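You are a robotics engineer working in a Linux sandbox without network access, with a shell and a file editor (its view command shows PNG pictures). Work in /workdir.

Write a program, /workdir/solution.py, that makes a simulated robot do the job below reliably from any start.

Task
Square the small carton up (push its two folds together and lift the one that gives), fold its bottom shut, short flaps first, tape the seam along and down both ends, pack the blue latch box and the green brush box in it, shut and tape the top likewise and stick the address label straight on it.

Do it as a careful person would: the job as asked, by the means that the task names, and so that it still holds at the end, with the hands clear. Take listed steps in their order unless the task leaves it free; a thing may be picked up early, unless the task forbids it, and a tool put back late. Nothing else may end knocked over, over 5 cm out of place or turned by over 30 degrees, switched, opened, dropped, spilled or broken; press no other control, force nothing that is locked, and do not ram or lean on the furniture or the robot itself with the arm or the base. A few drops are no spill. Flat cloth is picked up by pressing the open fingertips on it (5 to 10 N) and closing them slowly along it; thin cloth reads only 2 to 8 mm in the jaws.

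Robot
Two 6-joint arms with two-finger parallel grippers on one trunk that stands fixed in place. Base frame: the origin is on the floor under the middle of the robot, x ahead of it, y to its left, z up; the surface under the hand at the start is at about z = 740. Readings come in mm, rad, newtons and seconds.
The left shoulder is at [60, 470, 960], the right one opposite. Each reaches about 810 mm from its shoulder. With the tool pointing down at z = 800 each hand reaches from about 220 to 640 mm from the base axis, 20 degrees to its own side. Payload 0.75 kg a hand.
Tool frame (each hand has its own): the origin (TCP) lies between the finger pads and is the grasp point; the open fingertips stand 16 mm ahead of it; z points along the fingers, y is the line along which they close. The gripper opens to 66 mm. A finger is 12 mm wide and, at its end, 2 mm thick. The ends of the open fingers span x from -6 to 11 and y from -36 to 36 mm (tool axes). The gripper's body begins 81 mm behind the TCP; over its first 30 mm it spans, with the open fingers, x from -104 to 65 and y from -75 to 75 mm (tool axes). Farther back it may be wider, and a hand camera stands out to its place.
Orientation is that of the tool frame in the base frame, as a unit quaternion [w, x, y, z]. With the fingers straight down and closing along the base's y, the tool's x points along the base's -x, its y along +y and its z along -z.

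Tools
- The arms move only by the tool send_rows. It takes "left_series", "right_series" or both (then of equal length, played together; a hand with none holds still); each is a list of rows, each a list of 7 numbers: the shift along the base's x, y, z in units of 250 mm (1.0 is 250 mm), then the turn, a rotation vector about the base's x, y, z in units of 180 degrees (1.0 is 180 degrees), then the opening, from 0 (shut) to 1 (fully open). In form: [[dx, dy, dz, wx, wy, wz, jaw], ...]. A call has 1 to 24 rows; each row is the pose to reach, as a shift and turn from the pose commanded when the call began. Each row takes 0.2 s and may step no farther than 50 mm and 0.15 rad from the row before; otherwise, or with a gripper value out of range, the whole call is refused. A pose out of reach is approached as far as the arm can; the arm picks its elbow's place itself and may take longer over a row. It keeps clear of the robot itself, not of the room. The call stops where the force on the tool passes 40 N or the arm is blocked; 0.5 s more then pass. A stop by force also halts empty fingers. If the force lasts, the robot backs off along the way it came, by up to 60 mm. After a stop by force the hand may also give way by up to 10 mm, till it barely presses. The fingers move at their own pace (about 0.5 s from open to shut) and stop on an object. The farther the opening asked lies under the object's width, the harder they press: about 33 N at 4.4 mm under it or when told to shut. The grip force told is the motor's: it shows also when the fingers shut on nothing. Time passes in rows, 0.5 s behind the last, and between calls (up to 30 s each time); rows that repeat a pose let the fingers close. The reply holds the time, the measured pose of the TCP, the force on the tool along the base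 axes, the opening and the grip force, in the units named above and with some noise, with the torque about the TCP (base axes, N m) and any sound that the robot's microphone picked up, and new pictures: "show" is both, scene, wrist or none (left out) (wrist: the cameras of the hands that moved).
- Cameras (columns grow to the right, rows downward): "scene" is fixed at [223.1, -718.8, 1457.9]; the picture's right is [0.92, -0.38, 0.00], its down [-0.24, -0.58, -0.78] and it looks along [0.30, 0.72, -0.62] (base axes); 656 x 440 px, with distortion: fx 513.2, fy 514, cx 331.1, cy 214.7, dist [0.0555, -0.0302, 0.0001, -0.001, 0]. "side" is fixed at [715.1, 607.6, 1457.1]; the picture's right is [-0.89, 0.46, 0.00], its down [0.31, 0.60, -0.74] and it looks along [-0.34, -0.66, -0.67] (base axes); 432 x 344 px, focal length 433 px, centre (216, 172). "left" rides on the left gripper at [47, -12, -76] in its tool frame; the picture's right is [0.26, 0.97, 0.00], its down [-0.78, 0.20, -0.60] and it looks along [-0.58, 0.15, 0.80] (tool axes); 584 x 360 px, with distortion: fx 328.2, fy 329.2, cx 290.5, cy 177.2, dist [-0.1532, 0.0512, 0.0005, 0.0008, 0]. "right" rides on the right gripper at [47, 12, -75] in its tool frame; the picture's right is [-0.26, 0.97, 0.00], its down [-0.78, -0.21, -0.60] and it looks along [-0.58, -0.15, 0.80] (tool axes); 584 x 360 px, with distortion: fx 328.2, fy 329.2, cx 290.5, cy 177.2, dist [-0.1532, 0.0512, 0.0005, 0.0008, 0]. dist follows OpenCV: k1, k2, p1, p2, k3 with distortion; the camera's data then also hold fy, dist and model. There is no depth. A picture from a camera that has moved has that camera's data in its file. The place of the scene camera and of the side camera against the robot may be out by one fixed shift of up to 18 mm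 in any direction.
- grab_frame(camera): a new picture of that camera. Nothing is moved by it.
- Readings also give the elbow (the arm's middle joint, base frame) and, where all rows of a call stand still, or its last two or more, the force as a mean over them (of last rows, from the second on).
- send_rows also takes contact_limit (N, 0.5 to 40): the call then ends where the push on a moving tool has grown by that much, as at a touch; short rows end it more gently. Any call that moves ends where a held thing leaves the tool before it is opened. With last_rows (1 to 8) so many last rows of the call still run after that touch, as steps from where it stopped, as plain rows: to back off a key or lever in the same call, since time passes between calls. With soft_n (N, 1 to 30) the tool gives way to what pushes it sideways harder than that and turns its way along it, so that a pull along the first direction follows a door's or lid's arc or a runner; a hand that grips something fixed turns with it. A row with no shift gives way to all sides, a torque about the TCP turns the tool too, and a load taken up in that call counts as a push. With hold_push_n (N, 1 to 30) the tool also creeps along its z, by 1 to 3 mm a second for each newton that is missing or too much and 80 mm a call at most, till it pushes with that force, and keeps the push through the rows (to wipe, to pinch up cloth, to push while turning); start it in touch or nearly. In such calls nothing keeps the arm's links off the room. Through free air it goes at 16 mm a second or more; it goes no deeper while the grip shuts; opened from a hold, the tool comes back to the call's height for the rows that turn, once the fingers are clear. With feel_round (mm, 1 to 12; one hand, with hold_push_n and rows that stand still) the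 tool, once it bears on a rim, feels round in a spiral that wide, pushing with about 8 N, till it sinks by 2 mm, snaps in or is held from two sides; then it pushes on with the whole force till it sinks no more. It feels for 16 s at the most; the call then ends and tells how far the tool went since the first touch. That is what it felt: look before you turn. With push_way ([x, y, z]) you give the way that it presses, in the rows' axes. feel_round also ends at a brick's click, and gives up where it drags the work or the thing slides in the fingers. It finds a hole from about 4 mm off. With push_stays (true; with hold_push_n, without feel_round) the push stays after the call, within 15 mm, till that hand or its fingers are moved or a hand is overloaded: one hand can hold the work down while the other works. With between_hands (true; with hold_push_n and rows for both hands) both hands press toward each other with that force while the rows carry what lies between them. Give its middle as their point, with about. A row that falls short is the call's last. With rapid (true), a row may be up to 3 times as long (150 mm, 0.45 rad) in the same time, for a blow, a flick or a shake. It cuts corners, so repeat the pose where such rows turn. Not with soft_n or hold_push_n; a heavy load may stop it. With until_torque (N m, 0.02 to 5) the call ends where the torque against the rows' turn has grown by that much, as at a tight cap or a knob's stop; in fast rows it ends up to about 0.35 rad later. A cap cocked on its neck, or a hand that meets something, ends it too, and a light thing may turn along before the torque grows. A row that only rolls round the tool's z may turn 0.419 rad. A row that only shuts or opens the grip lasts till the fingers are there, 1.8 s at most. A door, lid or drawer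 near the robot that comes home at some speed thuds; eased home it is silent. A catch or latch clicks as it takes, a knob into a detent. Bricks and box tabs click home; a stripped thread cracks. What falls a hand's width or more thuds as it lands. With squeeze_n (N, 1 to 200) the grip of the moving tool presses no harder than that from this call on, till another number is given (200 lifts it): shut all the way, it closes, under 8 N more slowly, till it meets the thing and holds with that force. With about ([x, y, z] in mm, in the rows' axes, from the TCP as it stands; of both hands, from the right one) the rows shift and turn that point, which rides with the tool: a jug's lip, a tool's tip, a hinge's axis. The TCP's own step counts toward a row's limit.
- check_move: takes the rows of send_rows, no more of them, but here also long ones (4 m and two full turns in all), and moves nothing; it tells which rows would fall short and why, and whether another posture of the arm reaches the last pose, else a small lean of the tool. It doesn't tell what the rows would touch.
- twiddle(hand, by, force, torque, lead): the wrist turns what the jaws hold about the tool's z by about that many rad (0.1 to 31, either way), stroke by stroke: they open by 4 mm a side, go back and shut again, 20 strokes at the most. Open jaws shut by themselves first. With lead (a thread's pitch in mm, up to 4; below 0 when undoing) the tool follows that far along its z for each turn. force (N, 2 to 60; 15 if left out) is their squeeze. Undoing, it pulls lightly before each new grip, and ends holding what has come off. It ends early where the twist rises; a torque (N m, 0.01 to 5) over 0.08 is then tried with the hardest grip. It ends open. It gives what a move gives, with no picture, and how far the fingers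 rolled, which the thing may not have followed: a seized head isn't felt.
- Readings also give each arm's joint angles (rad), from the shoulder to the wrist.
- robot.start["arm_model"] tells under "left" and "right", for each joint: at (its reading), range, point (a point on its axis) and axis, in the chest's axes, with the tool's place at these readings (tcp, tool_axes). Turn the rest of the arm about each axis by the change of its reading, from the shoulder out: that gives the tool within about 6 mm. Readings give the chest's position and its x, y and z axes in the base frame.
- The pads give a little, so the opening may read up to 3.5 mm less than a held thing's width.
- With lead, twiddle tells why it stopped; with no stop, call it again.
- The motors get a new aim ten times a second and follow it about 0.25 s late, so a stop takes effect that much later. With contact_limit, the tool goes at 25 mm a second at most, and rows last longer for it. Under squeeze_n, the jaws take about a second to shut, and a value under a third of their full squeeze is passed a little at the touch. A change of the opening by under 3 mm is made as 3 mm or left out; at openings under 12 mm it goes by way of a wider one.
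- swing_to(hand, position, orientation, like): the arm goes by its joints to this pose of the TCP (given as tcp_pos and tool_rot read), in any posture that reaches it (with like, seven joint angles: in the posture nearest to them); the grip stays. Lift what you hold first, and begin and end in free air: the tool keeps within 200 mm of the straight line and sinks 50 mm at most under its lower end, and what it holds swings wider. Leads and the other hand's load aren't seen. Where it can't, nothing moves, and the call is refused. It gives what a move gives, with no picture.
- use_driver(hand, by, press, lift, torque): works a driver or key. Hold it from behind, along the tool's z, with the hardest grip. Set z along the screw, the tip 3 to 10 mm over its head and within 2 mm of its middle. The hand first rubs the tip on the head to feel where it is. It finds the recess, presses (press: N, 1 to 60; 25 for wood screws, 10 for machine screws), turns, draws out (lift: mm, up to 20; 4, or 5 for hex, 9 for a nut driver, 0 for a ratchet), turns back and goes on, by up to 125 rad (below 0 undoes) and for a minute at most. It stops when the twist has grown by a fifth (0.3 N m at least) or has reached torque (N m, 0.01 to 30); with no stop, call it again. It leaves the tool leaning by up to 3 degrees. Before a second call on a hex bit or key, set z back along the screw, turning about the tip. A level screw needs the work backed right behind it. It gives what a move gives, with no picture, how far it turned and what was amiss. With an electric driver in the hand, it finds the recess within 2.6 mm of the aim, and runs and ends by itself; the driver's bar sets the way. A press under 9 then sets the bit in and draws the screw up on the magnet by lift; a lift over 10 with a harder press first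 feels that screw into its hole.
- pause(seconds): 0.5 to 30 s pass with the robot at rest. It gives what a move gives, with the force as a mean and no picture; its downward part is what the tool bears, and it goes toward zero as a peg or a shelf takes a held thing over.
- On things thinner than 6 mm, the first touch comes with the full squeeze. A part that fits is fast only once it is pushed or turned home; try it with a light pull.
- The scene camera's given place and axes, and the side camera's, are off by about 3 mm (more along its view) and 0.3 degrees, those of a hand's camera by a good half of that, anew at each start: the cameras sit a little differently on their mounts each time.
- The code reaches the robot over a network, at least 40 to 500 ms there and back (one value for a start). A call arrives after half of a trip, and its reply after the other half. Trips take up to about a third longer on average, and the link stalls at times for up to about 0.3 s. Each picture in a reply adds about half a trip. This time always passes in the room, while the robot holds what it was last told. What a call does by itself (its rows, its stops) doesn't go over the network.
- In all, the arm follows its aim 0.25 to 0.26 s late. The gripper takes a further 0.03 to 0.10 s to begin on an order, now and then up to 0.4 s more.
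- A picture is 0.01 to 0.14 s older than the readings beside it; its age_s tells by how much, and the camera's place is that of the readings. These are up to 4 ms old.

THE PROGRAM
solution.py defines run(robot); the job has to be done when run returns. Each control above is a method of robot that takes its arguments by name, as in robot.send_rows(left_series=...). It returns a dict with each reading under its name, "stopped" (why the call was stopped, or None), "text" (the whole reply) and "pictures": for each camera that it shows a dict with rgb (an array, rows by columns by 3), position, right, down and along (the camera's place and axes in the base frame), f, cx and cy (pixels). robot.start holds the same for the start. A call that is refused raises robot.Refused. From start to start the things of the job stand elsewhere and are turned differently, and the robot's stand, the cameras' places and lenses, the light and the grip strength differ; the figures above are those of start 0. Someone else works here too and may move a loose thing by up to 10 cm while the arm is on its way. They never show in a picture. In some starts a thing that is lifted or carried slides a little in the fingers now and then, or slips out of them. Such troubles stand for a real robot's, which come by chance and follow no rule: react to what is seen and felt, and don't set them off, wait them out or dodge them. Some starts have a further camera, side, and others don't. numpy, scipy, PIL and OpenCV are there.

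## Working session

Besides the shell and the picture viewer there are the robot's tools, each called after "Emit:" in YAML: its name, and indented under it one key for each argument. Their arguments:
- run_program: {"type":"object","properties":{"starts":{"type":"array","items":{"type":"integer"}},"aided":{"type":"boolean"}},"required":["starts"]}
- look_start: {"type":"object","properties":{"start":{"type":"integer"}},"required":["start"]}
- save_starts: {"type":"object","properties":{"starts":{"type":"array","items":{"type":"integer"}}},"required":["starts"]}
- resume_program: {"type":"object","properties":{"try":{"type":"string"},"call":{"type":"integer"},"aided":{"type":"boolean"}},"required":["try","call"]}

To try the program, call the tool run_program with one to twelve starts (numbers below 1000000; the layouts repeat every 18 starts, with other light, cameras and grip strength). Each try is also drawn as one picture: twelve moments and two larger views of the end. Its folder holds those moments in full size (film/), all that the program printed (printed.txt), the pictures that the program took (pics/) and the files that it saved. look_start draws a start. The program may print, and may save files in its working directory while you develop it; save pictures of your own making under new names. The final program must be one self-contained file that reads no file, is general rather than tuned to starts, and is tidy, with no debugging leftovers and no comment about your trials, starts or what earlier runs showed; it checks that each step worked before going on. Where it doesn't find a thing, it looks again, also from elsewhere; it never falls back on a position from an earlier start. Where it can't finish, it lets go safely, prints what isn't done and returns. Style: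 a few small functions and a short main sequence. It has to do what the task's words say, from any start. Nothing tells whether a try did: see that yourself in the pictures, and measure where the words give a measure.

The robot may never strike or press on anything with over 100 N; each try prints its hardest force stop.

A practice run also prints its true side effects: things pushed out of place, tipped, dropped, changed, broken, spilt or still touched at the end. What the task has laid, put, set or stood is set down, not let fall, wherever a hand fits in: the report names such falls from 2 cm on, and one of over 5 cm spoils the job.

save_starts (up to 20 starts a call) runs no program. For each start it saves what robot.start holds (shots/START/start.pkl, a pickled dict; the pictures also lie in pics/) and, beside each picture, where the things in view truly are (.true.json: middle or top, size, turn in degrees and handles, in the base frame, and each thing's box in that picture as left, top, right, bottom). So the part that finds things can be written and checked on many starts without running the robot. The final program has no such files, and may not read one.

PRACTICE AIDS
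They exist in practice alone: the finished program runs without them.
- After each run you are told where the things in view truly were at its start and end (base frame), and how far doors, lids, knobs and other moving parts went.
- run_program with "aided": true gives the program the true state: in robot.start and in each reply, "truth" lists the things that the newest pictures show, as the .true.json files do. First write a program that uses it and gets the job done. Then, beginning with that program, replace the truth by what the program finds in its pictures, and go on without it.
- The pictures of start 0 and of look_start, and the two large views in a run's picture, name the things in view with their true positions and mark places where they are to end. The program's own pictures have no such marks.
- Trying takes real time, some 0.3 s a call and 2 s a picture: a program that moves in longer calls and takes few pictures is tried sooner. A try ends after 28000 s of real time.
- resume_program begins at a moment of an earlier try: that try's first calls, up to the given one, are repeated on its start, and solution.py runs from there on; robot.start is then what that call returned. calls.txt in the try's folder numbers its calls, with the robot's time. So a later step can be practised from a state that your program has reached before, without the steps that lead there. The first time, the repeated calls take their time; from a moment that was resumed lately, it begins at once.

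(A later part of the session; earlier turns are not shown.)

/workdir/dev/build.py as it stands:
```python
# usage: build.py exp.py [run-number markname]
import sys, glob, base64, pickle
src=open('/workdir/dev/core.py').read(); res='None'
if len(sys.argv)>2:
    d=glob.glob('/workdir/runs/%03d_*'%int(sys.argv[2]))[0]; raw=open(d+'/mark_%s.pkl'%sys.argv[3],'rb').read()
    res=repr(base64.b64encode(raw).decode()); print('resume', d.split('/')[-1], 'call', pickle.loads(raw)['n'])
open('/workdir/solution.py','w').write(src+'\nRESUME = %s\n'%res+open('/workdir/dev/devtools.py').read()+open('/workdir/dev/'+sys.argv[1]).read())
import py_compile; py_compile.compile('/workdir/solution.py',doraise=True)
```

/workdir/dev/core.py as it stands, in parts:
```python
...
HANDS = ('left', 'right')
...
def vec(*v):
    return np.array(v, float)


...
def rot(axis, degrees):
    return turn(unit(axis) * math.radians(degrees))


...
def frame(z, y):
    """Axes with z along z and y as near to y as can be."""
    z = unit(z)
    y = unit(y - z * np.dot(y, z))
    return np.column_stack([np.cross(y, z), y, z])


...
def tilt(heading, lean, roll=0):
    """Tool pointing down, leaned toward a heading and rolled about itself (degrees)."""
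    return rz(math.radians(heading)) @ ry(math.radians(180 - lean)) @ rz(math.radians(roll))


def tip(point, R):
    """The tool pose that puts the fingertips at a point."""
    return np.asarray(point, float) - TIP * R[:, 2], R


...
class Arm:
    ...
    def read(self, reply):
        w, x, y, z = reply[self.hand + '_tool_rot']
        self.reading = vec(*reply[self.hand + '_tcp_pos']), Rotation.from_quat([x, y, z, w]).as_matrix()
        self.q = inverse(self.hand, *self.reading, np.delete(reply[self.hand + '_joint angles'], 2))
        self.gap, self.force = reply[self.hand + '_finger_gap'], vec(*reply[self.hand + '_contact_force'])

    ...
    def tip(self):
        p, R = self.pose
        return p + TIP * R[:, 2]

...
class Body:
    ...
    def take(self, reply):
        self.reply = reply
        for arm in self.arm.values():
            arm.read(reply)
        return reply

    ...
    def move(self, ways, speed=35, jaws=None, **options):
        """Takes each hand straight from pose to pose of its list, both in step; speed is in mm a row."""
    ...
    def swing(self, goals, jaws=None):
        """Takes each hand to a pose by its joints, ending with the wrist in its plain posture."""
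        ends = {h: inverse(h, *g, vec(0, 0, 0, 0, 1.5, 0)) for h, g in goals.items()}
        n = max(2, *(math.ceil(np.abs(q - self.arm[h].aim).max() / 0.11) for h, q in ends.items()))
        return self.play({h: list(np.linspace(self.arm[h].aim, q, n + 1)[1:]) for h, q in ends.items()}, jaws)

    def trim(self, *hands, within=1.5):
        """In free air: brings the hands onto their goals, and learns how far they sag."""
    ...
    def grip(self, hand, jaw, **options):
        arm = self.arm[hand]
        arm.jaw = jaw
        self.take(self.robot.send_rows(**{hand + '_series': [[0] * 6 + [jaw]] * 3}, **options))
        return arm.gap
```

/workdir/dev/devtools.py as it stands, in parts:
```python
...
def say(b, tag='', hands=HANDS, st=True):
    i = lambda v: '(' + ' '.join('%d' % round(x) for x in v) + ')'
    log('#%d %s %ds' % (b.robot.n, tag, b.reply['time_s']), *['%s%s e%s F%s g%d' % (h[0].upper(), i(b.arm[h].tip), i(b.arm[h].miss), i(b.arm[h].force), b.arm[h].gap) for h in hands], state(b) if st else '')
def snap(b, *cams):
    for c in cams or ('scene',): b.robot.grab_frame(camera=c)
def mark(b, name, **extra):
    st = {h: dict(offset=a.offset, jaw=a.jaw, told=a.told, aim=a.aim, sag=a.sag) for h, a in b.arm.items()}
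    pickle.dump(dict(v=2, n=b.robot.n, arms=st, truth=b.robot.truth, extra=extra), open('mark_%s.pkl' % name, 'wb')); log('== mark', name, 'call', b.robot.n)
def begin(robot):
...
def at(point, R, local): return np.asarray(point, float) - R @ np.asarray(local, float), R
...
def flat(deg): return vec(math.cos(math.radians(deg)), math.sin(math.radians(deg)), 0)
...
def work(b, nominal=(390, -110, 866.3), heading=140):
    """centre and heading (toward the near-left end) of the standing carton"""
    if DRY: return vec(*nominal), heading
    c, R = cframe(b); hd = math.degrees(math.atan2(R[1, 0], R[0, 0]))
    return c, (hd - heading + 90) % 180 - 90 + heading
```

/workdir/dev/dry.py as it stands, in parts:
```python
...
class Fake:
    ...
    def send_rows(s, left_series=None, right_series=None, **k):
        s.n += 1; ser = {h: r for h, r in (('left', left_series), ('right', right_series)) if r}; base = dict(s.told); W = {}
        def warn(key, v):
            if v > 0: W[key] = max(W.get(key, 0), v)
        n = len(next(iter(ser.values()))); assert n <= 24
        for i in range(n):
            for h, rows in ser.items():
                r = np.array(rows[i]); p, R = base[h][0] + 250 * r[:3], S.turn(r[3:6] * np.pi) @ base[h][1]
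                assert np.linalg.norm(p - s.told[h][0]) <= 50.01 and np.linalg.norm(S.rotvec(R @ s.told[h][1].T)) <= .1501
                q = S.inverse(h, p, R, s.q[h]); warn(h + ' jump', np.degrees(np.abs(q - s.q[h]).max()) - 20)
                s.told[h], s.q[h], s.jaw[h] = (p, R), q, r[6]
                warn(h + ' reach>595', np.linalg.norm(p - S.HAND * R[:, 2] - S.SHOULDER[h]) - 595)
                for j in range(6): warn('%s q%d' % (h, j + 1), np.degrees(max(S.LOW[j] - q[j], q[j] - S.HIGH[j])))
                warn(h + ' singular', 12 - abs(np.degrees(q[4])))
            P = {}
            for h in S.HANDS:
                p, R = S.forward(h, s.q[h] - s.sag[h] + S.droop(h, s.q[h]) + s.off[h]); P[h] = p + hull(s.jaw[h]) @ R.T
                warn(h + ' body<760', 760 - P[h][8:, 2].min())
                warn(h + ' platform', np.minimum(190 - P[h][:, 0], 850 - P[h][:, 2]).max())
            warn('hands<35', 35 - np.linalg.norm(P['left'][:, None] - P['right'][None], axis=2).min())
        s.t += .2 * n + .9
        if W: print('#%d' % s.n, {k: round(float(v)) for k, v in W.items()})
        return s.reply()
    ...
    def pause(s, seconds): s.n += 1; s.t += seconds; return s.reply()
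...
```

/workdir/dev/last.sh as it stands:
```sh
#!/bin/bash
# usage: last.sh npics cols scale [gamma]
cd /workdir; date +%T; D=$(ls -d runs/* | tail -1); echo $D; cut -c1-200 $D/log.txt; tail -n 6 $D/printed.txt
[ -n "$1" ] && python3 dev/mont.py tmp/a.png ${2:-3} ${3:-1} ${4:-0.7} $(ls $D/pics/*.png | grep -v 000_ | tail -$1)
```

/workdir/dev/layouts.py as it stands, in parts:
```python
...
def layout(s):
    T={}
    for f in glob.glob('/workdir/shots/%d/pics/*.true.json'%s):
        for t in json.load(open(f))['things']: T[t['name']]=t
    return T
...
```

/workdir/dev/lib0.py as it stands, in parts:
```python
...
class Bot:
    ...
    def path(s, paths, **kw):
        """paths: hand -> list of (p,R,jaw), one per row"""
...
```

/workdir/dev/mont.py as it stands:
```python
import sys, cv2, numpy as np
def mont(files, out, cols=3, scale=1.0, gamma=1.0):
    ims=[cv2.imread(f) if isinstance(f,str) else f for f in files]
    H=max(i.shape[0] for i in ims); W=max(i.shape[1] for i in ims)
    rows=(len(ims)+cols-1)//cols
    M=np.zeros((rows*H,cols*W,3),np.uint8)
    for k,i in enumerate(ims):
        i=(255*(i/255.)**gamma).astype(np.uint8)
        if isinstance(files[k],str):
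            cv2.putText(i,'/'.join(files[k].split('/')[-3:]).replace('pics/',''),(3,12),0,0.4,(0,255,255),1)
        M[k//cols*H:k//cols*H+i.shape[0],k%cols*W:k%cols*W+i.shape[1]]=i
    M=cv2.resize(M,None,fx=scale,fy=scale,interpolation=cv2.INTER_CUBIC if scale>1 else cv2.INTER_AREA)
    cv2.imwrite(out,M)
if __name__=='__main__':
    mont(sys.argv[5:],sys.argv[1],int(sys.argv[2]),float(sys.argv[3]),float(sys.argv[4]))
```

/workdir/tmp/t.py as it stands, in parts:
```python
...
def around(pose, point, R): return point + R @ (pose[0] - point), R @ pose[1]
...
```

View /workdir/start0/pics/000_scene.png

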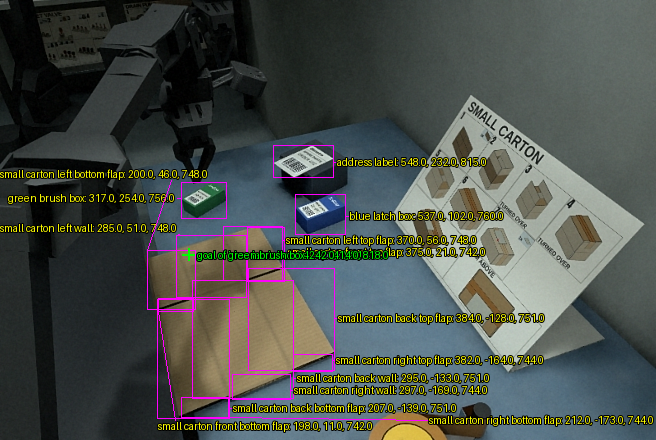

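```bash
cd /workdir; ls runs | tail -30; ls runs/027_start13 runs/027_start13/pics; cat runs/026_start13/log.txt | tail -30; cat runs/027_start13/log.txt | tail -20; ls tmp | head -80
```

```text
002_start13
003_start13
004_start13
005_start13
006_start13
007_start13
008_start13
009_start13
009_start15
010_start13
011_start13
012_start13
013_start13
014_start13
015_start13
016_start13
017_start13
018_start13
019_start13
020_start13
021_start13
022_start13
023_start13
024_start13
025_start13
026_start13
027_start13
runs/027_start13:
calls.pkl
calls.txt
film
film.png
log.txt
mark_long1.pkl
mark_longs.pkl
pics
printed.txt
solution.py

runs/027_start13/pics:
087_scene.json
087_scene.png
093_scene.json
093_scene.png
094_side.json
094_side.png
097_scene.json
097_scene.png
098_side.json
098_side.png
101_scene.json
101_scene.png
102_side.json
102_side.png
111_scene.json
111_scene.png
112_side.json
112_side.png
#48 out 101s L(386 250 956) e(6 0 6) F(1 0 -1) g0 R(441 -169 1009) e(0 1 0) F(1 1 -1) g39 w85 b[0 0 0 0] t[? 0 1 0] c(387 -112 866) h87 e1z-0.00 e2z0.00 e3z-1.00
== mark stood call 49
#53 bent 113s R(384 -192 948) e(0 1 3) F(-1 0 1) g2 w87 b[0 41 0 0] t[1 0 1 0] c(386 -110 868) h90 e1z-0.02 e2z-0.00 e3z-1.00
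#55 pre 117s R(384 -188 1011) e(-1 0 0) F(-4 -5 -5) g65 w87 b[0 18 0 0] t[1 0 1 0] c(386 -91 866) h90 e1z0.00 e2z0.00 e3z-1.00
#60 ready 128s L(309 40 972) e(0 1 -1) F(0 0 0) g39 R(310 -223 973) e(0 0 0) F(0 -1 -2) g39 w87 b[0 18 0 0] t[1 0 1 0] c(386 -91 866) h90 e1z0.00 e2z0.00 e3z-1.00
== mark ready call 60
#61 short1 131s L(316 -21 952) e(6 2 4) F(2 3 2) g39 R(313 -163 948) e(3 -3 0) F(1 -6 1) g39 w84 b[39 58 -2 -5] t[1 0 0 1] c(383 -104 866) h92 e1z0.00 e2z0.00 e3z-1.00
#62 short2 133s L(312 -31 934) e(3 -1 7) F(0 1 4) g15 R(311 -154 927) e(1 -1 2) F(0 -2 0) g17 w88 b[64 80 2 -1] t[1 0 1 1] c(381 -109 866) h88 e1z0.00 e2z0.00 e3z-1.00
#63 short3 134s L(312 -31 926) e(2 -1 8) F(-1 0 4) g16 R(311 -153 921) e(1 0 3) F(1 -1 2) g16 w88 b[74 86 2 -1] t[1 0 1 1] c(382 -108 866) h88 e1z-0.00 e2z0.00 e3z-1.00
#66 pinch 137s L(311 -31 927) e(2 -1 8) F(0 0 2) g2 R(312 -153 922) e(2 0 4) F(2 0 0) g2 w87 b[74 80 -1 -2] t[1 0 0 1] c(388 -109 866) h89 e1z0.00 e2z0.00 e3z-1.00
== mark pinched call 66
#67 roll15 140s L(314 -31 926) e(4 -1 8) F(2 1 6) g2 R(313 -153 921) e(2 0 3) F(1 -3 0) g2 w91 b[73 84 11 -1] t[1 0 -1 2] c(388 -105 866) h90 e1z0.00 e2z0.00 e3z-1.00
#68 roll30 142s L(318 -32 932) e(8 -1 13) F(5 -3 5) g4 R(317 -154 926) e(6 -1 7) F(-2 -4 9) g4 w92 b[74 85 16 -1] t[1 0 -1 0] c(391 -104 869) h90 e1z0.00 e2z-0.04 e3z-1.00
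#69 roll45 144s L(326 -32 942) e(15 -2 22) F(6 -4 9) g8 R(323 -155 935) e(11 -2 17) F(-1 -6 14) g11 w92 b[76 86 20 -1] t[1 0 -1 -2] c(395 -104 873) h90 e1z-0.00 e2z-0.10 e3z-1.00
#70 roll55 147s L(328 -33 951) e(17 -2 31) F(6 -4 14) g8 R(326 -155 943) e(13 -2 25) F(-4 -7 23) g5 w93 b[78 89 28 -1] t[1 0 -1 -11] c(391 -103 878) h90 e1z0.00 e2z-0.17 e3z-0.99
== mark rolled call 72
#63 ready 132s L(325 45 966) e(1 1 -1) F(-1 0 -2) g66 R(325 -226 966) e(0 0 -1) F(-2 1 -2) g65 w87 b[0 18 0 0] t[1 0 1 0] c(386 -91 866) h90 e1z0.00 e2z0.00 e3z-1.00
#64 short1 135s L(331 -15 953) e(7 5 1) F(-1 7 1) g65 R(330 -180 954) e(5 -5 2) F(2 -10 3) g65 w79 b[33 47 -4 -9] t[1 0 0 1] c(379 -106 866) h94 e1z0.00 e2z0.00 e3z-1.00
#65 short2 137s L(334 -29 923) e(8 1 10) F(3 2 4) g65 R(329 -165 920) e(3 0 8) F(-5 -3 5) g65 w87 b[96 97 -2 -1] t[1 0 1 -1] c(379 -100 866) h96 e1z-0.00 e2z0.00 e3z-1.00
#68 roll 140s L(349 -29 938) e(9 2 14) F(3 4 8) g65 R(344 -164 935) e(3 0 11) F(-2 -4 10) g65 w87 b[88 88 11 -1] t[1 0 -7 8] c(389 -97 866) h96 e1z0.00 e2z-0.00 e3z-1.00
#69 close 143s L(361 -29 932) e(9 2 15) F(6 1 9) g43 R(354 -162 930) e(2 2 12) F(-3 -3 10) g42 w88 b[88 87 20 -1] t[1 0 -8 11] c(400 -96 865) h98 e1z0.00 e2z-0.01 e3z-1.00
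#72 open 147s L(382 -31 923) e(0 0 2) F(-2 1 0) g66 R(384 -164 924) e(2 1 3) F(3 0 1) g65 w87 b[87 85 6 -1] t[1 0 -1 2] c(419 -98 866) h101 e1z0.00 e2z0.00 e3z-1.00
#73 down 149s L(388 -31 918) e(1 -1 5) F(2 -1 0) g66 R(387 -163 919) e(0 1 6) F(-2 -2 2) g66 w88 b[87 85 6 -1] t[1 0 -1 3] c(419 -97 866) h101 e1z0.00 e2z0.00 e3z-1.00
#76 away 153s L(380 33 994) e(1 0 1) F(1 -1 0) g66 R(380 -227 994) e(0 1 1) F(2 1 0) g65 w90 b[63 58 5 -1] t[1 0 0 2] c(419 -98 866) h100 e1z0.00 e2z0.00 e3z-1.00
== mark long1 call 76
#79 ready2 164s L(369 -72 958) e(-1 1 -4) F(-2 2 -2) g0 R(521 -114 968) e(-1 0 -3) F(-2 -2 -2) g0 w90 b[62 56 5 -1] t[1 0 0 2] c(419 -98 866) h101 e1z0.00 e2z0.00 e3z-1.00
#80 long2a 167s L(386 -74 930) e(-4 -6 17) F(-6 2 9) g0 R(483 -127 972) e(5 -4 5) F(-1 -2 -1) g0 w91 b[76 55 3 6] t[1 0 1 1] c(403 -96 866) h89 e1z0.00 e2z0.00 e3z-1.00
#81 long2b 170s L(382 -77 929) e(-8 -8 16) F(0 -7 10) g0 R(457 -131 926) e(7 -4 14) F(4 -3 11) g0 w91 b[75 55 3 6] t[1 0 10 -2] c(372 -96 865) h79 e1z-0.00 e2z0.01 e3z-1.00
#84 rel 174s L(376 -72 1021) e(-1 -1 0) F(5 -7 4) g0 R(463 -126 1022) e(0 0 2) F(1 1 1) g0 w90 b[52 55 4 2] t[1 0 1 -1] c(369 -89 866) h73 e1z0.00 e2z0.00 e3z-1.00
== mark longs call 84
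a.png
b.png
c.png
calls.pkl
fitj.py
fitj2.py
fitj3.py
jd.pkl
leaf.py
log.txt
mark_far.pkl
mark_long1.pkl
mark_longs.pkl
mark_near.pkl
mark_p45.pkl
mark_pinch.pkl
mark_pinched.pkl
mark_pre.pkl
mark_ready.pkl
mark_rolled.pkl
mark_shorts.pkl
mark_stood.pkl
plotj.py
t.py
```

```bash
cd /workdir
cat > dev/geo.py <<'E'
import sys; sys.path.insert(0,'/workdir/dev')
from core import *
def box(x,y,z,n=5):
    g=np.stack(np.meshgrid(np.linspace(*x,max(2,int((x[1]-x[0])/n))),np.linspace(*y,max(2,int((y[1]-y[0])/n))),np.linspace(*z,max(2,int((z[1]-z[0])/n)))),-1).reshape(-1,3); return g
BODY=np.vstack([box((-25,25),(-75,75),(-111,-81),8),box((-104,0),(-25,25),(-125,-81),8),box((25,65),(-32,32),(-105,-66),8),box((-32,32),(-32,32),(-200,-111),12)])
def hand(gap):
    P=[]
    for t in np.linspace(0,1,12):
        for s in (1,-1):
            for x in np.linspace(-6-19*t,11+19*t,4):
                for y in (gap/2,gap/2+2+26*t): P.append((x,s*y,16-97*t))
    return np.vstack([BODY,P])
def rect(P,o,a,b):
    "distance of points to the rectangle o + s a + t b"
    d=P-o; s=np.clip(d@a/(a@a),0,1); t=np.clip(d@b/(b@b),0,1)
    return np.linalg.norm(d-s[:,None]*a-t[:,None]*b,axis=1).min()
if __name__=='__main__':
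    # carton: end wall inner face x=0, inside x>0, short hinge z=0, long flaps at y=+-76.75
    res=[]
    for out in (0,6,12,18):
      for side in (0,10,20,30):
        for yaw in (0,10,20):
          for off in (-40,-30,-20,-10,0,10):
            R=rot(Y,-out)@rot(Z,-yaw)@rot(X,-side)@frame(-Z,X)   # camera side +y
            m=99
            for s,z,gap in ((15,45,66),(42,15,66),(42,-10,66),(35,-35,55),(13,-38,17)):
                inner=vec(2.5,gap/2,16); p=vec(s,off,z)-R@inner; P=p+hand(gap)@R.T
                m=min(m,*[rect(P,vec(3,k*76.75,-90),vec(214,0,0),vec(0,0,170)) for k in (1,-1)])
            res.append((round(m-2),out,side,yaw,off,R[:,0].round(1)))
    for r in sorted(res,key=lambda r:-r[0])[:25]: print(r)
    print()
    for r in sorted([r for r in res if abs(r[4])<=10],key=lambda r:-r[0])[:12]: print(r)
E
python3 dev/geo.py; tail -5 runs/020_start13/log.txt; grep -n "mark" runs/020_start13/log.txt
```

```text
(12, 18, 0, 20, -10, array([0.3, 0.9, 0.1]))
(12, 18, 10, 20, -30, array([ 0.4,  0.9, -0.1]))
(11, 18, 10, 10, -20, array([ 0.2,  1. , -0.1]))
(10, 12, 0, 20, -10, array([0.3, 0.9, 0.1]))
(10, 18, 20, 10, -40, array([ 0.3,  0.9, -0.3]))
(9, 18, 0, 10, -10, array([0.2, 1. , 0.1]))
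(9, 18, 0, 10, 0, array([0.2, 1. , 0.1]))
(9, 18, 10, 10, -30, array([ 0.2,  1. , -0.1]))
(7, 12, 10, 20, -30, array([ 0.4,  0.9, -0.1]))
(7, 18, 0, 10, -20, array([0.2, 1. , 0.1]))
(7, 18, 10, 10, -40, array([ 0.2,  1. , -0.1]))
(6, 12, 0, 20, -20, array([0.3, 0.9, 0.1]))
(6, 18, 0, 20, -20, array([0.3, 0.9, 0.1]))
(6, 18, 10, 20, -20, array([ 0.4,  0.9, -0.1]))
(5, 18, 0, 10, -30, array([0.2, 1. , 0.1]))
(5, 18, 20, 0, -40, array([ 0.1,  0.9, -0.3]))
(5, 18, 20, 0, -30, array([ 0.1,  0.9, -0.3]))
(5, 18, 20, 20, -40, array([ 0.4,  0.9, -0.2]))
(3, 6, 0, 20, -10, array([0.3, 0.9, 0. ]))
(3, 12, 10, 10, -20, array([ 0.2,  1. , -0.1]))
(3, 12, 10, 20, -20, array([ 0.4,  0.9, -0.1]))
(3, 18, 0, 20, 0, array([0.3, 0.9, 0.1]))
(3, 18, 10, 0, -20, array([ 0.1,  1. , -0.2]))
(2, 0, 0, 0, -10, array([0., 1., 0.]))
(2, 0, 0, 0, 0, array([0., 1., 0.]))

(12, 18, 0, 20, -10, array([0.3, 0.9, 0.1]))
(10, 12, 0, 20, -10, array([0.3, 0.9, 0.1]))
(9, 18, 0, 10, -10, array([0.2, 1. , 0.1]))
(9, 18, 0, 10, 0, array([0.2, 1. , 0.1]))
(3, 6, 0, 20, -10, array([0.3, 0.9, 0. ]))
(3, 18, 0, 20, 0, array([0.3, 0.9, 0.1]))
(2, 0, 0, 0, -10, array([0., 1., 0.]))
(2, 0, 0, 0, 0, array([0., 1., 0.]))
(2, 0, 10, 0, -10, array([ 0. ,  1. , -0.2]))
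(2, 6, 0, 0, -10, array([0., 1., 0.]))
(2, 6, 0, 0, 0, array([0., 1., 0.]))
(2, 6, 10, 0, -10, array([ 0. ,  1. , -0.2]))
(array([ 400.2,   79.6, 1097.6]), array([[ 0.6,  0.2,  0.8],
       [ 0.8, -0.2, -0.6],
       [ 0. ,  1. , -0.3]])) (array([ 341.8,   57.4, 1103.4]), array([[-0.2, -0.9,  0.4],
       [-0.4,  0.4,  0.8],
       [-0.9,  0. , -0.5]]))
2:== mark stood call 49
12:== mark shorts call 69
```

```bash
cd /workdir; cat dev/layouts.py; head -3 runs/020_start13/log.txt; python3 - <<'E'
import sys; sys.path.insert(0,'dev')
from layouts import layout
L=layout(13)
for k,v in L.items():
    if 'flap' not in k and 'wall' not in k: print(k,{a:b for a,b in v.items() if a not in('name',)})
print(L['small carton left top flap'])
E
```

```text
import json,glob,numpy as np,cv2,pickle
def layout(s):
    T={}
    for f in glob.glob('/workdir/shots/%d/pics/*.true.json'%s):
        for t in json.load(open(f))['things']: T[t['name']]=t
    return T
if __name__=='__main__':
    ims=[]
    for s in range(18):
        T=layout(s); im=np.full((330,460,3),255,np.uint8); k=0.36
        px=lambda x,y:(int(200-y*k),int(325-x*k))
        def rect(c,sz,yaw,col,off=(0,0)):
            a=np.radians(yaw); R=np.array([[np.cos(a),-np.sin(a)],[np.sin(a),np.cos(a)]])
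            P=[np.array(c[:2])+R@(np.array([i*sz[0]/2,j*sz[1]/2])+off) for i,j in((1,1),(1,-1),(-1,-1),(-1,1))]
            cv2.polylines(im,[np.array([px(*p) for p in P])],True,col,2)
        for y in(470,-470): cv2.circle(im,px(60,y),5,(0,0,0),-1); cv2.circle(im,px(60,y),int(600*k),(200,200,200),1)
        cv2.line(im,px(170,600),px(170,-800),(120,120,120),1); cv2.line(im,px(0,0),px(900,0),(220,220,220),1)
        o='%2d'%s
        for n,col in(('small carton',(40,120,190)),('blue latch box',(255,0,0)),('green brush box',(0,160,0)),('label feeder',(0,0,0)),('yellow tape gun',(0,200,230)),('carton leaflet',(150,0,150))):
            if n not in T: o+=' | %s -'%n[:5]; continue
            t=T[n]; o+=' | %s %d %d %d'%(n[:5],*t['centre'][:2],t['yaw'])
            if n=='small carton': rect(t['centre'],(370,254),t['yaw'],col,(75,0))
            else: rect(t['centre'],t['size'],t['yaw'],col)
        cv2.putText(im,str(s),(5,20),0,0.7,(0,0,0),2); ims.append(im); print(o)
    cv2.imwrite('/workdir/tmp/a.png',cv2.resize(np.vstack([np.hstack(ims[i:i+6]) for i in(0,6,12)]),None,fx=.72,fy=.72,interpolation=cv2.INTER_AREA))
#48 out 104s L(386 250 956) e(6 0 6) F(0 0 0) g0 R(342 -169 1020) e(2 0 -1) F(3 2 0) g39 w85 b[0 0 0 0] t[? 0 0 0] c(392 -115 866) h-40 e1z-0.00 e2z0.00 e3z-1.00
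== mark stood call 49
#54 short0 114s L(292 -27 957) e(1 0 -1) F(2 -4 2) g0 R(495 -205 959) e(0 -1 1) F(-2 -2 -2) g0 w85 b[0 0 0 0] t[1 0 0 0] c(393 -115 866) h-40 e1z0.00 e2z0.00 e3z-1.00
small carton {'centre': [445.0, -55.0, 742.0], 'size': [220.0, 101.0, 4.0], 'yaw': -90.0, 'tilt': 0, 'foot_top_z': [740.0, 743.0], 'box': [142, -15, 155, 84]}
blue latch box {'centre': [562.0, 100.0, 760.0], 'size': [50.0, 95.0, 40.0], 'yaw': -76.0, 'tilt': 0, 'foot_top_z': [740.0, 780.0], 'box': [157, 111, 216, 204]}
small carton inside {'top': [400.0, -55.0, 818.0], 'size': [208.0, 138.0], 'yaw': -90.0}
green brush box {'centre': [321.0, 248.0, 756.0], 'size': [45.0, 85.0, 32.0], 'yaw': -106.0, 'tilt': 0, 'foot_top_z': [740.0, 772.0], 'box': [348, -18, 420, 17]}
address label {'centre': [550.0, 220.0, 815.0], 'size': [76.0, 114.0, 0.0], 'yaw': -90.0, 'tilt': 0, 'foot_top_z': [814.0, 816.0], 'box': [248, 152, 352, 246]}
label feeder {'centre': [576.0, 220.0, 777.0], 'size': [120.0, 118.0, 75.0], 'yaw': -90.0, 'tilt': 0, 'foot_top_z': [740.0, 815.0], 'box': [226, 134, 359, 260]}
{'name': 'small carton left top flap', 'centre': [530.0, -20.0, 748.0], 'handles': [[560.0, -20.0, 748.0]], 'moves': 'turns', 'axis': [0.0, 1.0, -0.03], 'pivot': [492.0, -20.0, 748.0], 'now': 0.0, 'shut_open': [90.0, 0.0], 'box': [-4, 57, 130, 101]}
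```

```bash
cd /workdir; python3 dev/layouts.py
```

```text
 0 | small 287 16 -87 | blue  537 102 -81 | green 317 254 -62 | label - | yello - | carto -
 1 | small 438 -84 -119 | blue  360 152 55 | green 539 93 82 | label 509 237 -72 | yello - | carto -
 2 | small 437 -281 -90 | blue  279 -82 -36 | green 351 115 119 | label 559 -30 -59 | yello - | carto -
 3 | small 392 -154 -72 | blue  308 186 28 | green 290 360 -15 | label 495 246 -83 | yello - | carto 703 -119 -95
 4 | small 553 -235 -115 | blue  407 -3 99 | green 372 112 62 | label 588 135 -95 | yello - | carto -
 5 | small 435 -81 -98 | blue  351 107 63 | green 364 261 37 | label - | yello - | carto -
 6 | small 375 -117 -64 | blue  442 82 -79 | green 310 111 170 | label 607 150 -83 | yello - | carto -
 7 | small 344 -228 -85 | blue  321 -30 138 | green 317 107 147 | label 472 67 -103 | yello 404 -572 28 | carto -
 8 | small 467 -36 -80 | blue  465 303 170 | green 332 185 129 | label 662 165 -85 | yello - | carto -
 9 | small - | blue  340 -35 -87 | green 430 59 145 | label 603 126 -65 | yello - | carto -
10 | small 513 -249 -102 | blue  389 -13 -90 | green 334 149 -67 | label 558 37 -120 | yello 584 -654 -11 | carto 767 -304 -105
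11 | small 425 -144 -80 | blue  419 52 96 | green 424 195 -162 | label 629 215 -104 | yello - | carto -
12 | small 417 -164 -89 | blue  308 44 72 | green 350 192 -92 | label - | yello - | carto -
13 | small 445 -55 -90 | blue  562 100 -76 | green 321 248 -106 | label 576 220 -90 | yello - | carto -
14 | small 407 -192 -63 | blue  315 27 -166 | green 440 23 -16 | label - | yello 520 -548 21 | carto -
15 | small 445 -55 -90 | blue  333 174 91 | green 441 223 -109 | label 576 220 -90 | yello - | carto -
16 | small 359 -152 -93 | blue  374 44 -78 | green 449 236 169 | label 572 130 -80 | yello 506 -504 11 | carto -
17 | small 400 -125 -77 | blue  422 107 121 | green 515 225 -126 | label 654 64 -127 | yello - | carto -
```

View /workdir/tmp/a.png

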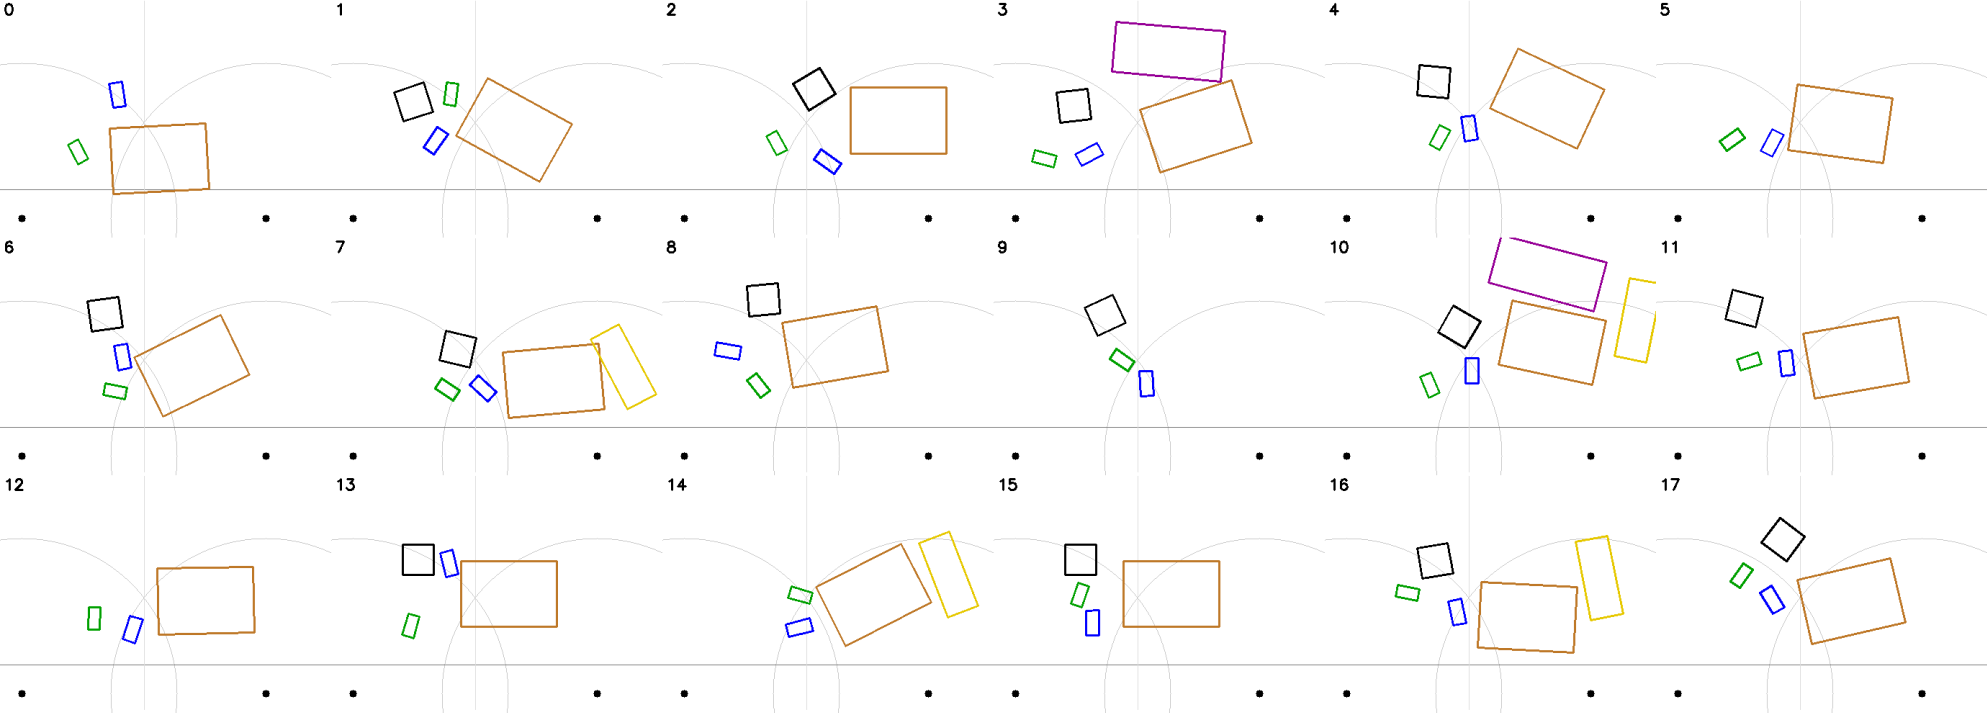

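```bash
cd /workdir; cat > dev/e13.py <<'E'
sg = {'left': 1, 'right': -1}
def leaning(toward, deg, y): return frame(-Z * math.cos(math.radians(deg)) - toward * math.sin(math.radians(deg)), y)
def splay(b, c, hd, to=None):
    d, n = flat(hd), flat(hd - 90)
    def P(h, a, up=0, c=c):
        s = sg[h]; H = c + s * 75 * n + 50.7 * Z
        return around(tip(H + s * (1.75 * n + 35 * d) + (44 + up) * Z, leaning(s * d, 20, s * n * -1)), H, rot(np.cross(Z, s * n), a))
    b.swing({h: P(h, 0, 75) for h in HANDS}, {h: .9 for h in HANDS}); b.move({h: P(h, 0) for h in HANDS}, 15); b.trim(*HANDS); say(b, 'over')
    b.move({h: [P(h, 0)] * 3 for h in HANDS}, jaws={h: 0 for h in HANDS}); say(b, 'pinch')
    if to is not None:
        b.move({h: [P(h, 0, 8), P(h, 0, 8, to), P(h, 0, 0, to)] for h in HANDS}, 12); c = to; say(b, 'carried')
    b.move({h: [P(h, a, 0, c) for a in (15, 30, 45, 60, 75, 75, 75, 75, 75, 75)] for h in HANDS}, 12); say(b, 'bent'); snap(b, 'side')
    b.move({h: [P(h, a, 0, c) for a in (60, 42)] for h in HANDS}, 12)
    b.move({h: [P(h, 42, 0, c)] * 2 for h in HANDS}, jaws={h: .5 for h in HANDS}); b.move({h: [P(h, 42, 50, c), P(h, 15, 90, c)] for h in HANDS}); say(b, 'splayed')
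def crease(b, c, hd):
    d = flat(hd); R = {h: leaning(sg[h] * d, 8, -d * sg[h]) for h in HANDS}
    def P(h, s, z, gap):
        "inner fingertip s inside the wall, z over the hinge"
        return at(c + sg[h] * (110 - s) * d + (46.7 + z) * Z, R[h], (2.5, gap / 2, 16))
    hold = lambda up: tip(c + 111.75 * d + (46.7 + 42 + up) * Z, leaning(d, 0, -d))
    b.swing({'left': hold(75), 'right': P('right', -25, 110, 66)}, {h: 1 for h in HANDS}); b.move({'left': hold(0), 'right': P('right', -22, 55, 66)}, 20); b.grip('left', 0); say(b, 'held')
    for h in ('right', 'left'):
        if h == 'left': b.grip(h, 1); b.move({h: [hold(50), P(h, -22, 95, 66), P(h, -22, 55, 66)]})
        b.move({h: [P(h, *p, 66) for p in ((0, 55), (25, 48), (42, 28), (46, 0), (42, -25), (36, -38))]}, 10); say(b, 'down', [h])
        b.move({h: [P(h, 36 - 24 * t, -38, 66 - 49 * t) for t in (.25, .5, .75, 1, 1, 1)]}, 6, {h: 17 / 66}); b.take(b.robot.pause(seconds=1.5)); say(b, 'squeezed', [h]); snap(b, 'side')
    b.move({h: [P(h, 25, -36, 40), P(h, 38, -25, 60)] for h in HANDS}, 8, {h: 60 / 66 for h in HANDS}); b.move({h: [P(h, 42, 10, 60), P(h, 30, 110, 60)] for h in HANDS}, 20); say(b, 'creased')
def longs(b, c, hd):
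    d, n = flat(hd), flat(hd - 90)
    def P(h, a, r=55, lean=45, off=5):
        s = sg[h]; H = c + s * 75 * n + 50.7 * Z
        return tip(H + rot(np.cross(s * n, Z), a) @ (r * Z + s * off * n), tilt(hd - 45 + 90 + 90 * s, lean, 180))
    b.swing({h: (P(h, -65, 70)[0] + 90 * Z + sg[h] * 30 * n, P(h, -65)[1]) for h in HANDS}, {h: 0 for h in HANDS})
    b.move({h: [P(h, -68, 95), P(h, -62, 60)] for h in HANDS}, 20); say(b, 'ready')
    b.move({h: [P(h, a) for a in (-45, -30, -15, 0, 15, 30, 45)] for h in HANDS}, 12); say(b, 'half')
    b.move({h: [P(h, a, 50) for a in (60, 75, 90, 100)] for h in HANDS}, 10); b.take(b.robot.pause(seconds=1.5)); say(b, 'shut'); snap(b, 'side')
    b.move({h: [P(h, 60, 50), P(h, 35, 55), P(h, 10, 120)] for h in HANDS}, 15); say(b, 'let go')
def run(robot):
    b = begin(robot); snap(b, 'scene'); c, hd = work(b); to = vec(375, -85, c[2])
    splay(b, c, hd, to); c = to; mark(b, 'splayed')
    crease(b, c, hd); mark(b, 'creased')
    longs(b, c, hd); snap(b, 'side'); mark(b, 'longs')
E
python3 dev/build.py e13.py 20 stood; python3 dev/dry.py
```

```text
resume 020_start13 call 49
#51 {'left reach>595': 10}
#52 {'left reach>595': 4}
#55 {'left q6': 43}
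#57 {'left q6': 40}
#58 {'left q6': 22}
#59 {'left q6': 21}
#60 {'left reach>595': 10, 'right reach>595': 6}
#61 {'left reach>595': 2}
#68 {'left reach>595': 1, 'left jump': 3}
dry ok: 81 s, calls 83
```

```bash
cd /workdir; python3 - <<'E'
s=open('dev/e13.py').read()
s=s.replace("leaning(s * d, 20, s * n * -1)","leaning(s * d, 22, s * n)").replace("P(h, 0, 75) for","P(h, 0, 52) for").replace("vec(375, -85, c[2])","vec(370, -65, c[2])")
s=s.replace("hold = lambda up: tip(c + 111.75 * d + (46.7 + 42 + up) * Z, leaning(d, 0, -d))","hold = lambda up: tip(c + 113 * d + (46.7 + 42 + up) * Z, leaning(d, 5 + up / 5, -d))")
s=s.replace("hold(75), 'right': P('right', -25, 110, 66)","hold(60), 'right': P('right', -30, 90, 66)").replace("P(h, 30, 110, 60)","P(h, 10, 95, 60)")
open('dev/e13.py','w').write(s)
E
python3 dev/build.py e13.py 20 stood; python3 dev/dry.py
```

```text
resume 020_start13 call 49
#56 {'right q6': 68}
#58 {'right q6': 58}
#61 {'right reach>595': 4}
dry ok: 83 s, calls 84
```

```bash
cd /workdir; sed -i "s/        if W: print('#%d' % s.n, {k: round(float(v)) for k, v in W.items()})/        if W or len(sys.argv) > 1: print('#%d' % s.n, {k: round(float(v)) for k, v in W.items()}, *['%s%s' % (h[0], np.degrees(s.q[h]).round().astype(int)) for h in ser])/" dev/dry.py; python3 dev/dry.py v | head -14
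```

```text
#51 {} l[43 20 71  6 70 -9] r[ 38  12  80  14  91 -19]
#52 {} l[55 39 37 -3 83 15] r[  31   13   80   23   92 -107]
#53 {} l[55 37 51 -3 71 17] r[  31   14   87   23   84 -111]
#54 {} l[55 37 51 -3 71 17] r[  31   14   87   23   84 -111]
#55 {} l[55 25 71 -3 63 17] r[  37   16   85   24   82 -105]
#56 {'right q6': 68} l[ 26  37  87  88  75 -42] r[  24    5  149  127   60 -242]
#58 {'right q6': 58} l[ 35  25  84  54  58 -21] r[  31   -6  128   63   39 -159]
#59 {} l[ 35  25  84  54  58 -21] r[  31   -6  128   63   39 -159]
#60 {} l[44 21 63 16 73  6] r[  35   -2   94   28   78 -110]
#61 {'right reach>595': 4} l[ 66  18  70  -5  76 -63] r[ 30  43  30  10 108 -16]
#62 {} l[ 64  27  65   1  83 -66] r[ 31  39  44  10  98 -16]
#63 {} l[ 64  27  65   1  83 -66]
#64 {} r[ 37  36  66  10  77 -13]
#65 {} r[ 37  36  66  10  78 -13]
```

```bash
cd /workdir; sed -i "s/leaning(s \* d, 22, s \* n)/leaning(s * d, 15 + 7 * s, n)/; s/P('right', -30, 90, 66)/P('right', -22, 84, 66)/" dev/e13.py; python3 dev/build.py e13.py 20 stood; python3 dev/dry.py v
```

```text
resume 020_start13 call 49
#51 {} l[55 39 37 -3 83 15] r[38 10 81 10 88 79]
#52 {} l[55 37 51 -3 71 17] r[38 11 89 10 79 78]
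#53 {} l[55 37 51 -3 71 17] r[38 11 89 10 79 78]
#54 {} l[55 25 71 -3 63 17] r[44 14 85 10 79 84]
#55 {'right jump': 12} l[ 26  37  87  88  75 -42] r[ 37   1 155 157  53 -76]
#57 {'right jump': 8} l[ 35  25  84  54  58 -21] r[ 40 -11 132  42  22  47]
#58 {} l[ 35  25  84  54  58 -21] r[ 40 -11 132  42  22  47]
#59 {} l[44 21 63 16 73  6] r[43 -5 95 12 74 82]
#60 {} l[ 66  18  70  -5  76 -63] r[ 31  40  35  10 105 -15]
#61 {} l[ 64  27  65   1  83 -66] r[ 31  39  44  10  98 -16]
#62 {} l[ 64  27  65   1  83 -66]
#63 {} r[ 37  36  66  10  77 -13]
#64 {} r[ 37  36  66  10  78 -13]
#67 {} l[ 64  27  65   1  83 -66]
#68 {} l[ 67  16  82  -1  75 -62]
#69 {} l[ 64  31  77   0  65 -64]
#70 {} l[ 64  30  76   0  66 -64]
#73 {} l[ 64  31  74   0  68 -65] r[ 38  35  65  10  79 -12]
#74 {} l[ 65  22  66   0  85 -65] r[ 35  37  38  10 104 -12]
#75 {} l[46 24 68 24 73 34] r[32  4 87 32 80 49]
#76 {} l[ 30  23  69  44  63 113] r[ 29 -21 125  49  61  98]
#77 {} l[ 35  26  82  50  48 104] r[ 32  -6 129  60  47  81]
#78 {} l[ 46  26  79  43  44 118] r[ 36   7 108  55  49  92]
#79 {} l[ 48  29  82  48  38 113] r[ 37  13 109  60  44  85]
#82 {} l[ 44  22  70  38  55 126] r[ 36  -2 104  47  58 104]
dry ok: 79 s, calls 83
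```

Emit:
resume_program:
  try: "020_start13"
  call: 49
  aided: true

```text
start 13: the program ran to its end; ended at 195 s after 35 calls; force stops 0; side effects: none; picture: runs/028_start13/film.png
truly, at the start (base frame, mm): small carton middle [445.0, -55.0, 742.0], turned -90.0 degrees; blue latch box middle [562.0, 100.0, 760.0], turned -76.0 degrees; small carton inside top [400.0, -55.0, 818.0], turned -90.0 degrees; green brush box middle [321.0, 248.0, 756.0], turned -106.0 degrees; address label middle [550.0, 220.0, 815.0], turned -90.0 degrees; label feeder middle [576.0, 220.0, 777.0], turned -90.0 degrees; small carton back bottom flap middle [356.0, -205.0, 751.0], turned to 0.0 degrees (shut 90.0, open 0.0); small carton front bottom flap middle [356.0, -55.0, 742.0], turned to 0.0 degrees (shut 90.0, open 0.0); small carton left bottom flap middle [360.0, -20.0, 748.0], turned to 0.0 degrees (shut 90.0, open 0.0); small carton left wall middle [445.0, -20.0, 748.0], turned to 2.0 degrees (shut 90.0, open 0.0); small carton back wall middle [445.0, -205.0, 751.0], turned to 178.0 degrees (shut 90.0, open 0.0); small carton left top flap middle [530.0, -20.0, 748.0], turned to 0.0 degrees (shut 90.0, open 0.0); small carton back top flap middle [534.0, -205.0, 751.0], turned to 0.0 degrees (shut 90.0, open 0.0); small carton front top flap middle [534.0, -55.0, 742.0], turned to 0.0 degrees (shut 90.0, open 0.0)
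truly, at the end (base frame, mm): small carton middle [421.0, -9.0, 866.0], turned 136.0 degrees; blue latch box middle [563.0, 113.0, 760.0], turned -89.0 degrees; small carton inside top [367.0, -64.0, 911.0], turned 136.0 degrees; green brush box middle [321.0, 248.0, 756.0], turned -106.0 degrees; address label middle [550.0, 220.0, 815.0], turned -90.0 degrees; small carton front bottom flap middle [403.0, -27.0, 946.0], turned to 41.7 degrees (shut 90.0, open 0.0); small carton back bottom flap middle [335.0, -103.0, 945.0], turned to 43.7 degrees (shut 90.0, open 0.0); small carton left bottom flap middle [420.0, -117.0, 913.0], turned to 89.9 degrees (shut 90.0, open 0.0); small carton right bottom flap middle [317.0, -13.0, 910.0], turned to 94.2 degrees (shut 90.0, open 0.0); small carton back wall middle [316.0, -121.0, 866.0], turned to 88.5 degrees (shut 90.0, open 0.0); small carton left wall middle [448.0, -143.0, 866.0], turned to 91.5 degrees (shut 90.0, open 0.0); small carton right wall middle [289.0, 13.0, 866.0], turned to 91.5 degrees (shut 90.0, open 0.0); small carton front top flap middle [420.0, -9.0, 778.0], turned to 1.3 degrees (shut 90.0, open 0.0); small carton back top flap middle [317.0, -121.0, 778.0], turned to 1.0 degrees (shut 90.0, open 0.0); small carton left top flap middle [448.0, -143.0, 782.0], turned to 0.8 degrees (shut 90.0, open 0.0); small carton right top flap middle [289.0, 13.0, 782.0], turned to -0.0 degrees (shut 90.0, open 0.0)
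truly, parts that move: small carton back bottom flap turns from 90 (shut) to 0 (open) degrees: 0 at the start, -74.4 to 78.9 on the way, 43.7 at the end; small carton front bottom flap turns from 90 (shut) to 0 (open) degrees: 0 at the start, -73.1 to 75.6 on the way, 41.7 at the end; small carton left bottom flap turns from 90 (shut) to 0 (open) degrees: 0 at the start, 0 to 148.4 on the way, 89.9 at the end; small carton left wall turns from 90 (shut) to 0 (open) degrees: 2 at the start, 2 to 91.8 on the way, 91.5 at the end; small carton back wall turns from 90 (shut) to 0 (open) degrees: 178 at the start, 88.2 to 178 on the way, 88.5 at the end; small carton left top flap turns from 90 (shut) to 0 (open) degrees: 0 at the start, 0 to 0.8 on the way, 0.8 at the end; small carton back top flap turns from 90 (shut) to 0 (open) degrees: 0 at the start, -1.6 to 1.4 on the way, 1 at the end; small carton front top flap turns from 90 (shut) to 0 (open) degrees: 0 at the start, 0 to 2.8 on the way, 1.3 at the end
```

```bash
cd /workdir; sh dev/last.sh
```

```text
21:06:12
runs/028_start13
#53 over 113s L(417 -34 960) e(1 0 -1) F(4 -6 2) g58 R(370 -197 961) e(0 -1 0) F(-1 0 -2) g59 w85 b[0 0 0 0] t[1 0 0 0] c(393 -115 866) h-40 e1z0.00 e2z0.00 e3z-1.00
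#54 pinch 115s L(417 -34 960) e(0 1 0) F(2 -3 1) g2 R(370 -197 961) e(0 0 0) F(0 1 -1) g2 w86 b[0 0 0 0] t[1 0 0 0] c(393 -115 866) h-41 e1z0.00 e2z0.00 e3z-1.00
#55 carried 118s L(394 16 961) e(1 0 0) F(-2 2 -2) g2 R(346 -147 961) e(0 -1 0) F(-1 -1 -2) g2 w87 b[0 0 0 0] t[1 0 3 0] c(370 -66 866) h-42 e1z0.00 e2z0.00 e3z-1.00
#56 bent 123s L(423 49 928) e(2 2 1) F(2 0 1) g2 R(320 -176 929) e(1 1 2) F(0 2 0) g2 w86 b[0 0 -73 -74] t[1 0 3 -2] c(372 -64 866) h-41 e1z0.00 e2z0.00 e3z-1.00
#60 splayed 131s L(417 44 1047) e(1 2 1) F(2 -1 1) g33 R(324 -174 1045) e(0 -2 -1) F(-1 -2 -2) g33 w86 b[0 0 -39 -40] t[1 0 1 -1] c(370 -63 866) h-42 e1z0.00 e2z0.00 e3z-1.00
== mark splayed call 60
#63 held 139s L(285 10 955) e(1 2 0) F(-1 2 0) g2 R(497 -172 959) e(1 -1 -4) F(-1 0 -2) g66 w85 b[0 -4 -39 -40] t[1 0 1 -1] c(377 -58 866) h-37 e1z0.00 e2z0.00 e3z-1.00
#64 down 144s R(452 -131 875) e(0 2 4) F(5 4 4) g66 w87 b[128 -4 -39 -40] t[1 0 2 -1] c(379 -57 866) h-37 e1z-0.00 e2z-0.00 e3z-1.00
  #65 STOP stopped in row 5 (right hand): the held thing left the tool; the commanded pose is now the measured one
#66 squeezed 149s R(452 -130 876) e(0 0 0) F(1 0 1) g24 w86 b[148 -4 -39 -40] t[1 0 2 -1] c(379 -58 867) h-37 e1z0.01 e2z0.00 e3z-1.00
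#70 down 159s L(292 2 875) e(5 0 5) F(3 -4 4) g66 w87 b[148 136 -39 -40] t[1 0 1 0] c(381 -62 867) h-37 e1z0.01 e2z-0.00 e3z-1.00
  #71 STOP stopped in row 7 (left hand): the held thing left the tool; the commanded pose is now the measured one
#72 squeezed 164s L(291 3 876) e(0 0 0) F(0 -2 1) g15 w86 b[148 162 -39 -40] t[1 0 1 0] c(377 -57 867) h-37 e1z-0.01 e2z-0.00 e3z-1.00
#75 creased 170s L(271 15 1015) e(1 -3 11) F(2 -5 1) g60 R(470 -144 1017) e(0 4 13) F(2 1 0) g60 w87 b[99 100 -39 -40] t[1 0 1 0] c(374 -57 866) h-37 e1z0.00 e2z-0.00 e3z-1.00
== mark creased call 75
#78 ready 181s L(457 32 952) e(2 -2 11) F(-1 0 -2) g0 R(285 -162 950) e(0 2 10) F(-1 1 0) g0 w87 b[96 97 -36 -39] t[1 0 1 1] c(372 -60 866) h-37 e1z0.00 e2z0.00 e3z-1.00
#79 half 185s L(402 -32 970) e(7 2 11) F(-2 5 -1) g0 R(344 -94 970) e(-1 2 11) F(-1 -3 0) g0 w92 b[90 94 31 38] t[1 0 1 1] c(367 -65 866) h-43 e1z0.00 e2z0.00 e3z-1.00
#81 shut 190s L(385 -52 934) e(-1 -6 21) F(0 -3 5) g0 R(356 -80 931) e(3 4 18) F(0 1 2) g0 w92 b[90 94 76 79] t[1 0 1 1] c(367 -65 866) h-44 e1z-0.00 e2z0.00 e3z-1.00
#83 let go 194s L(410 -22 1046) e(2 -2 10) F(0 0 -1) g0 R(332 -108 1047) e(1 2 11) F(-2 -1 -1) g0 w92 b[90 94 42 44] t[1 0 1 1] c(368 -65 866) h-44 e1z0.00 e2z0.00 e3z-1.00
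== mark longs call 84
```

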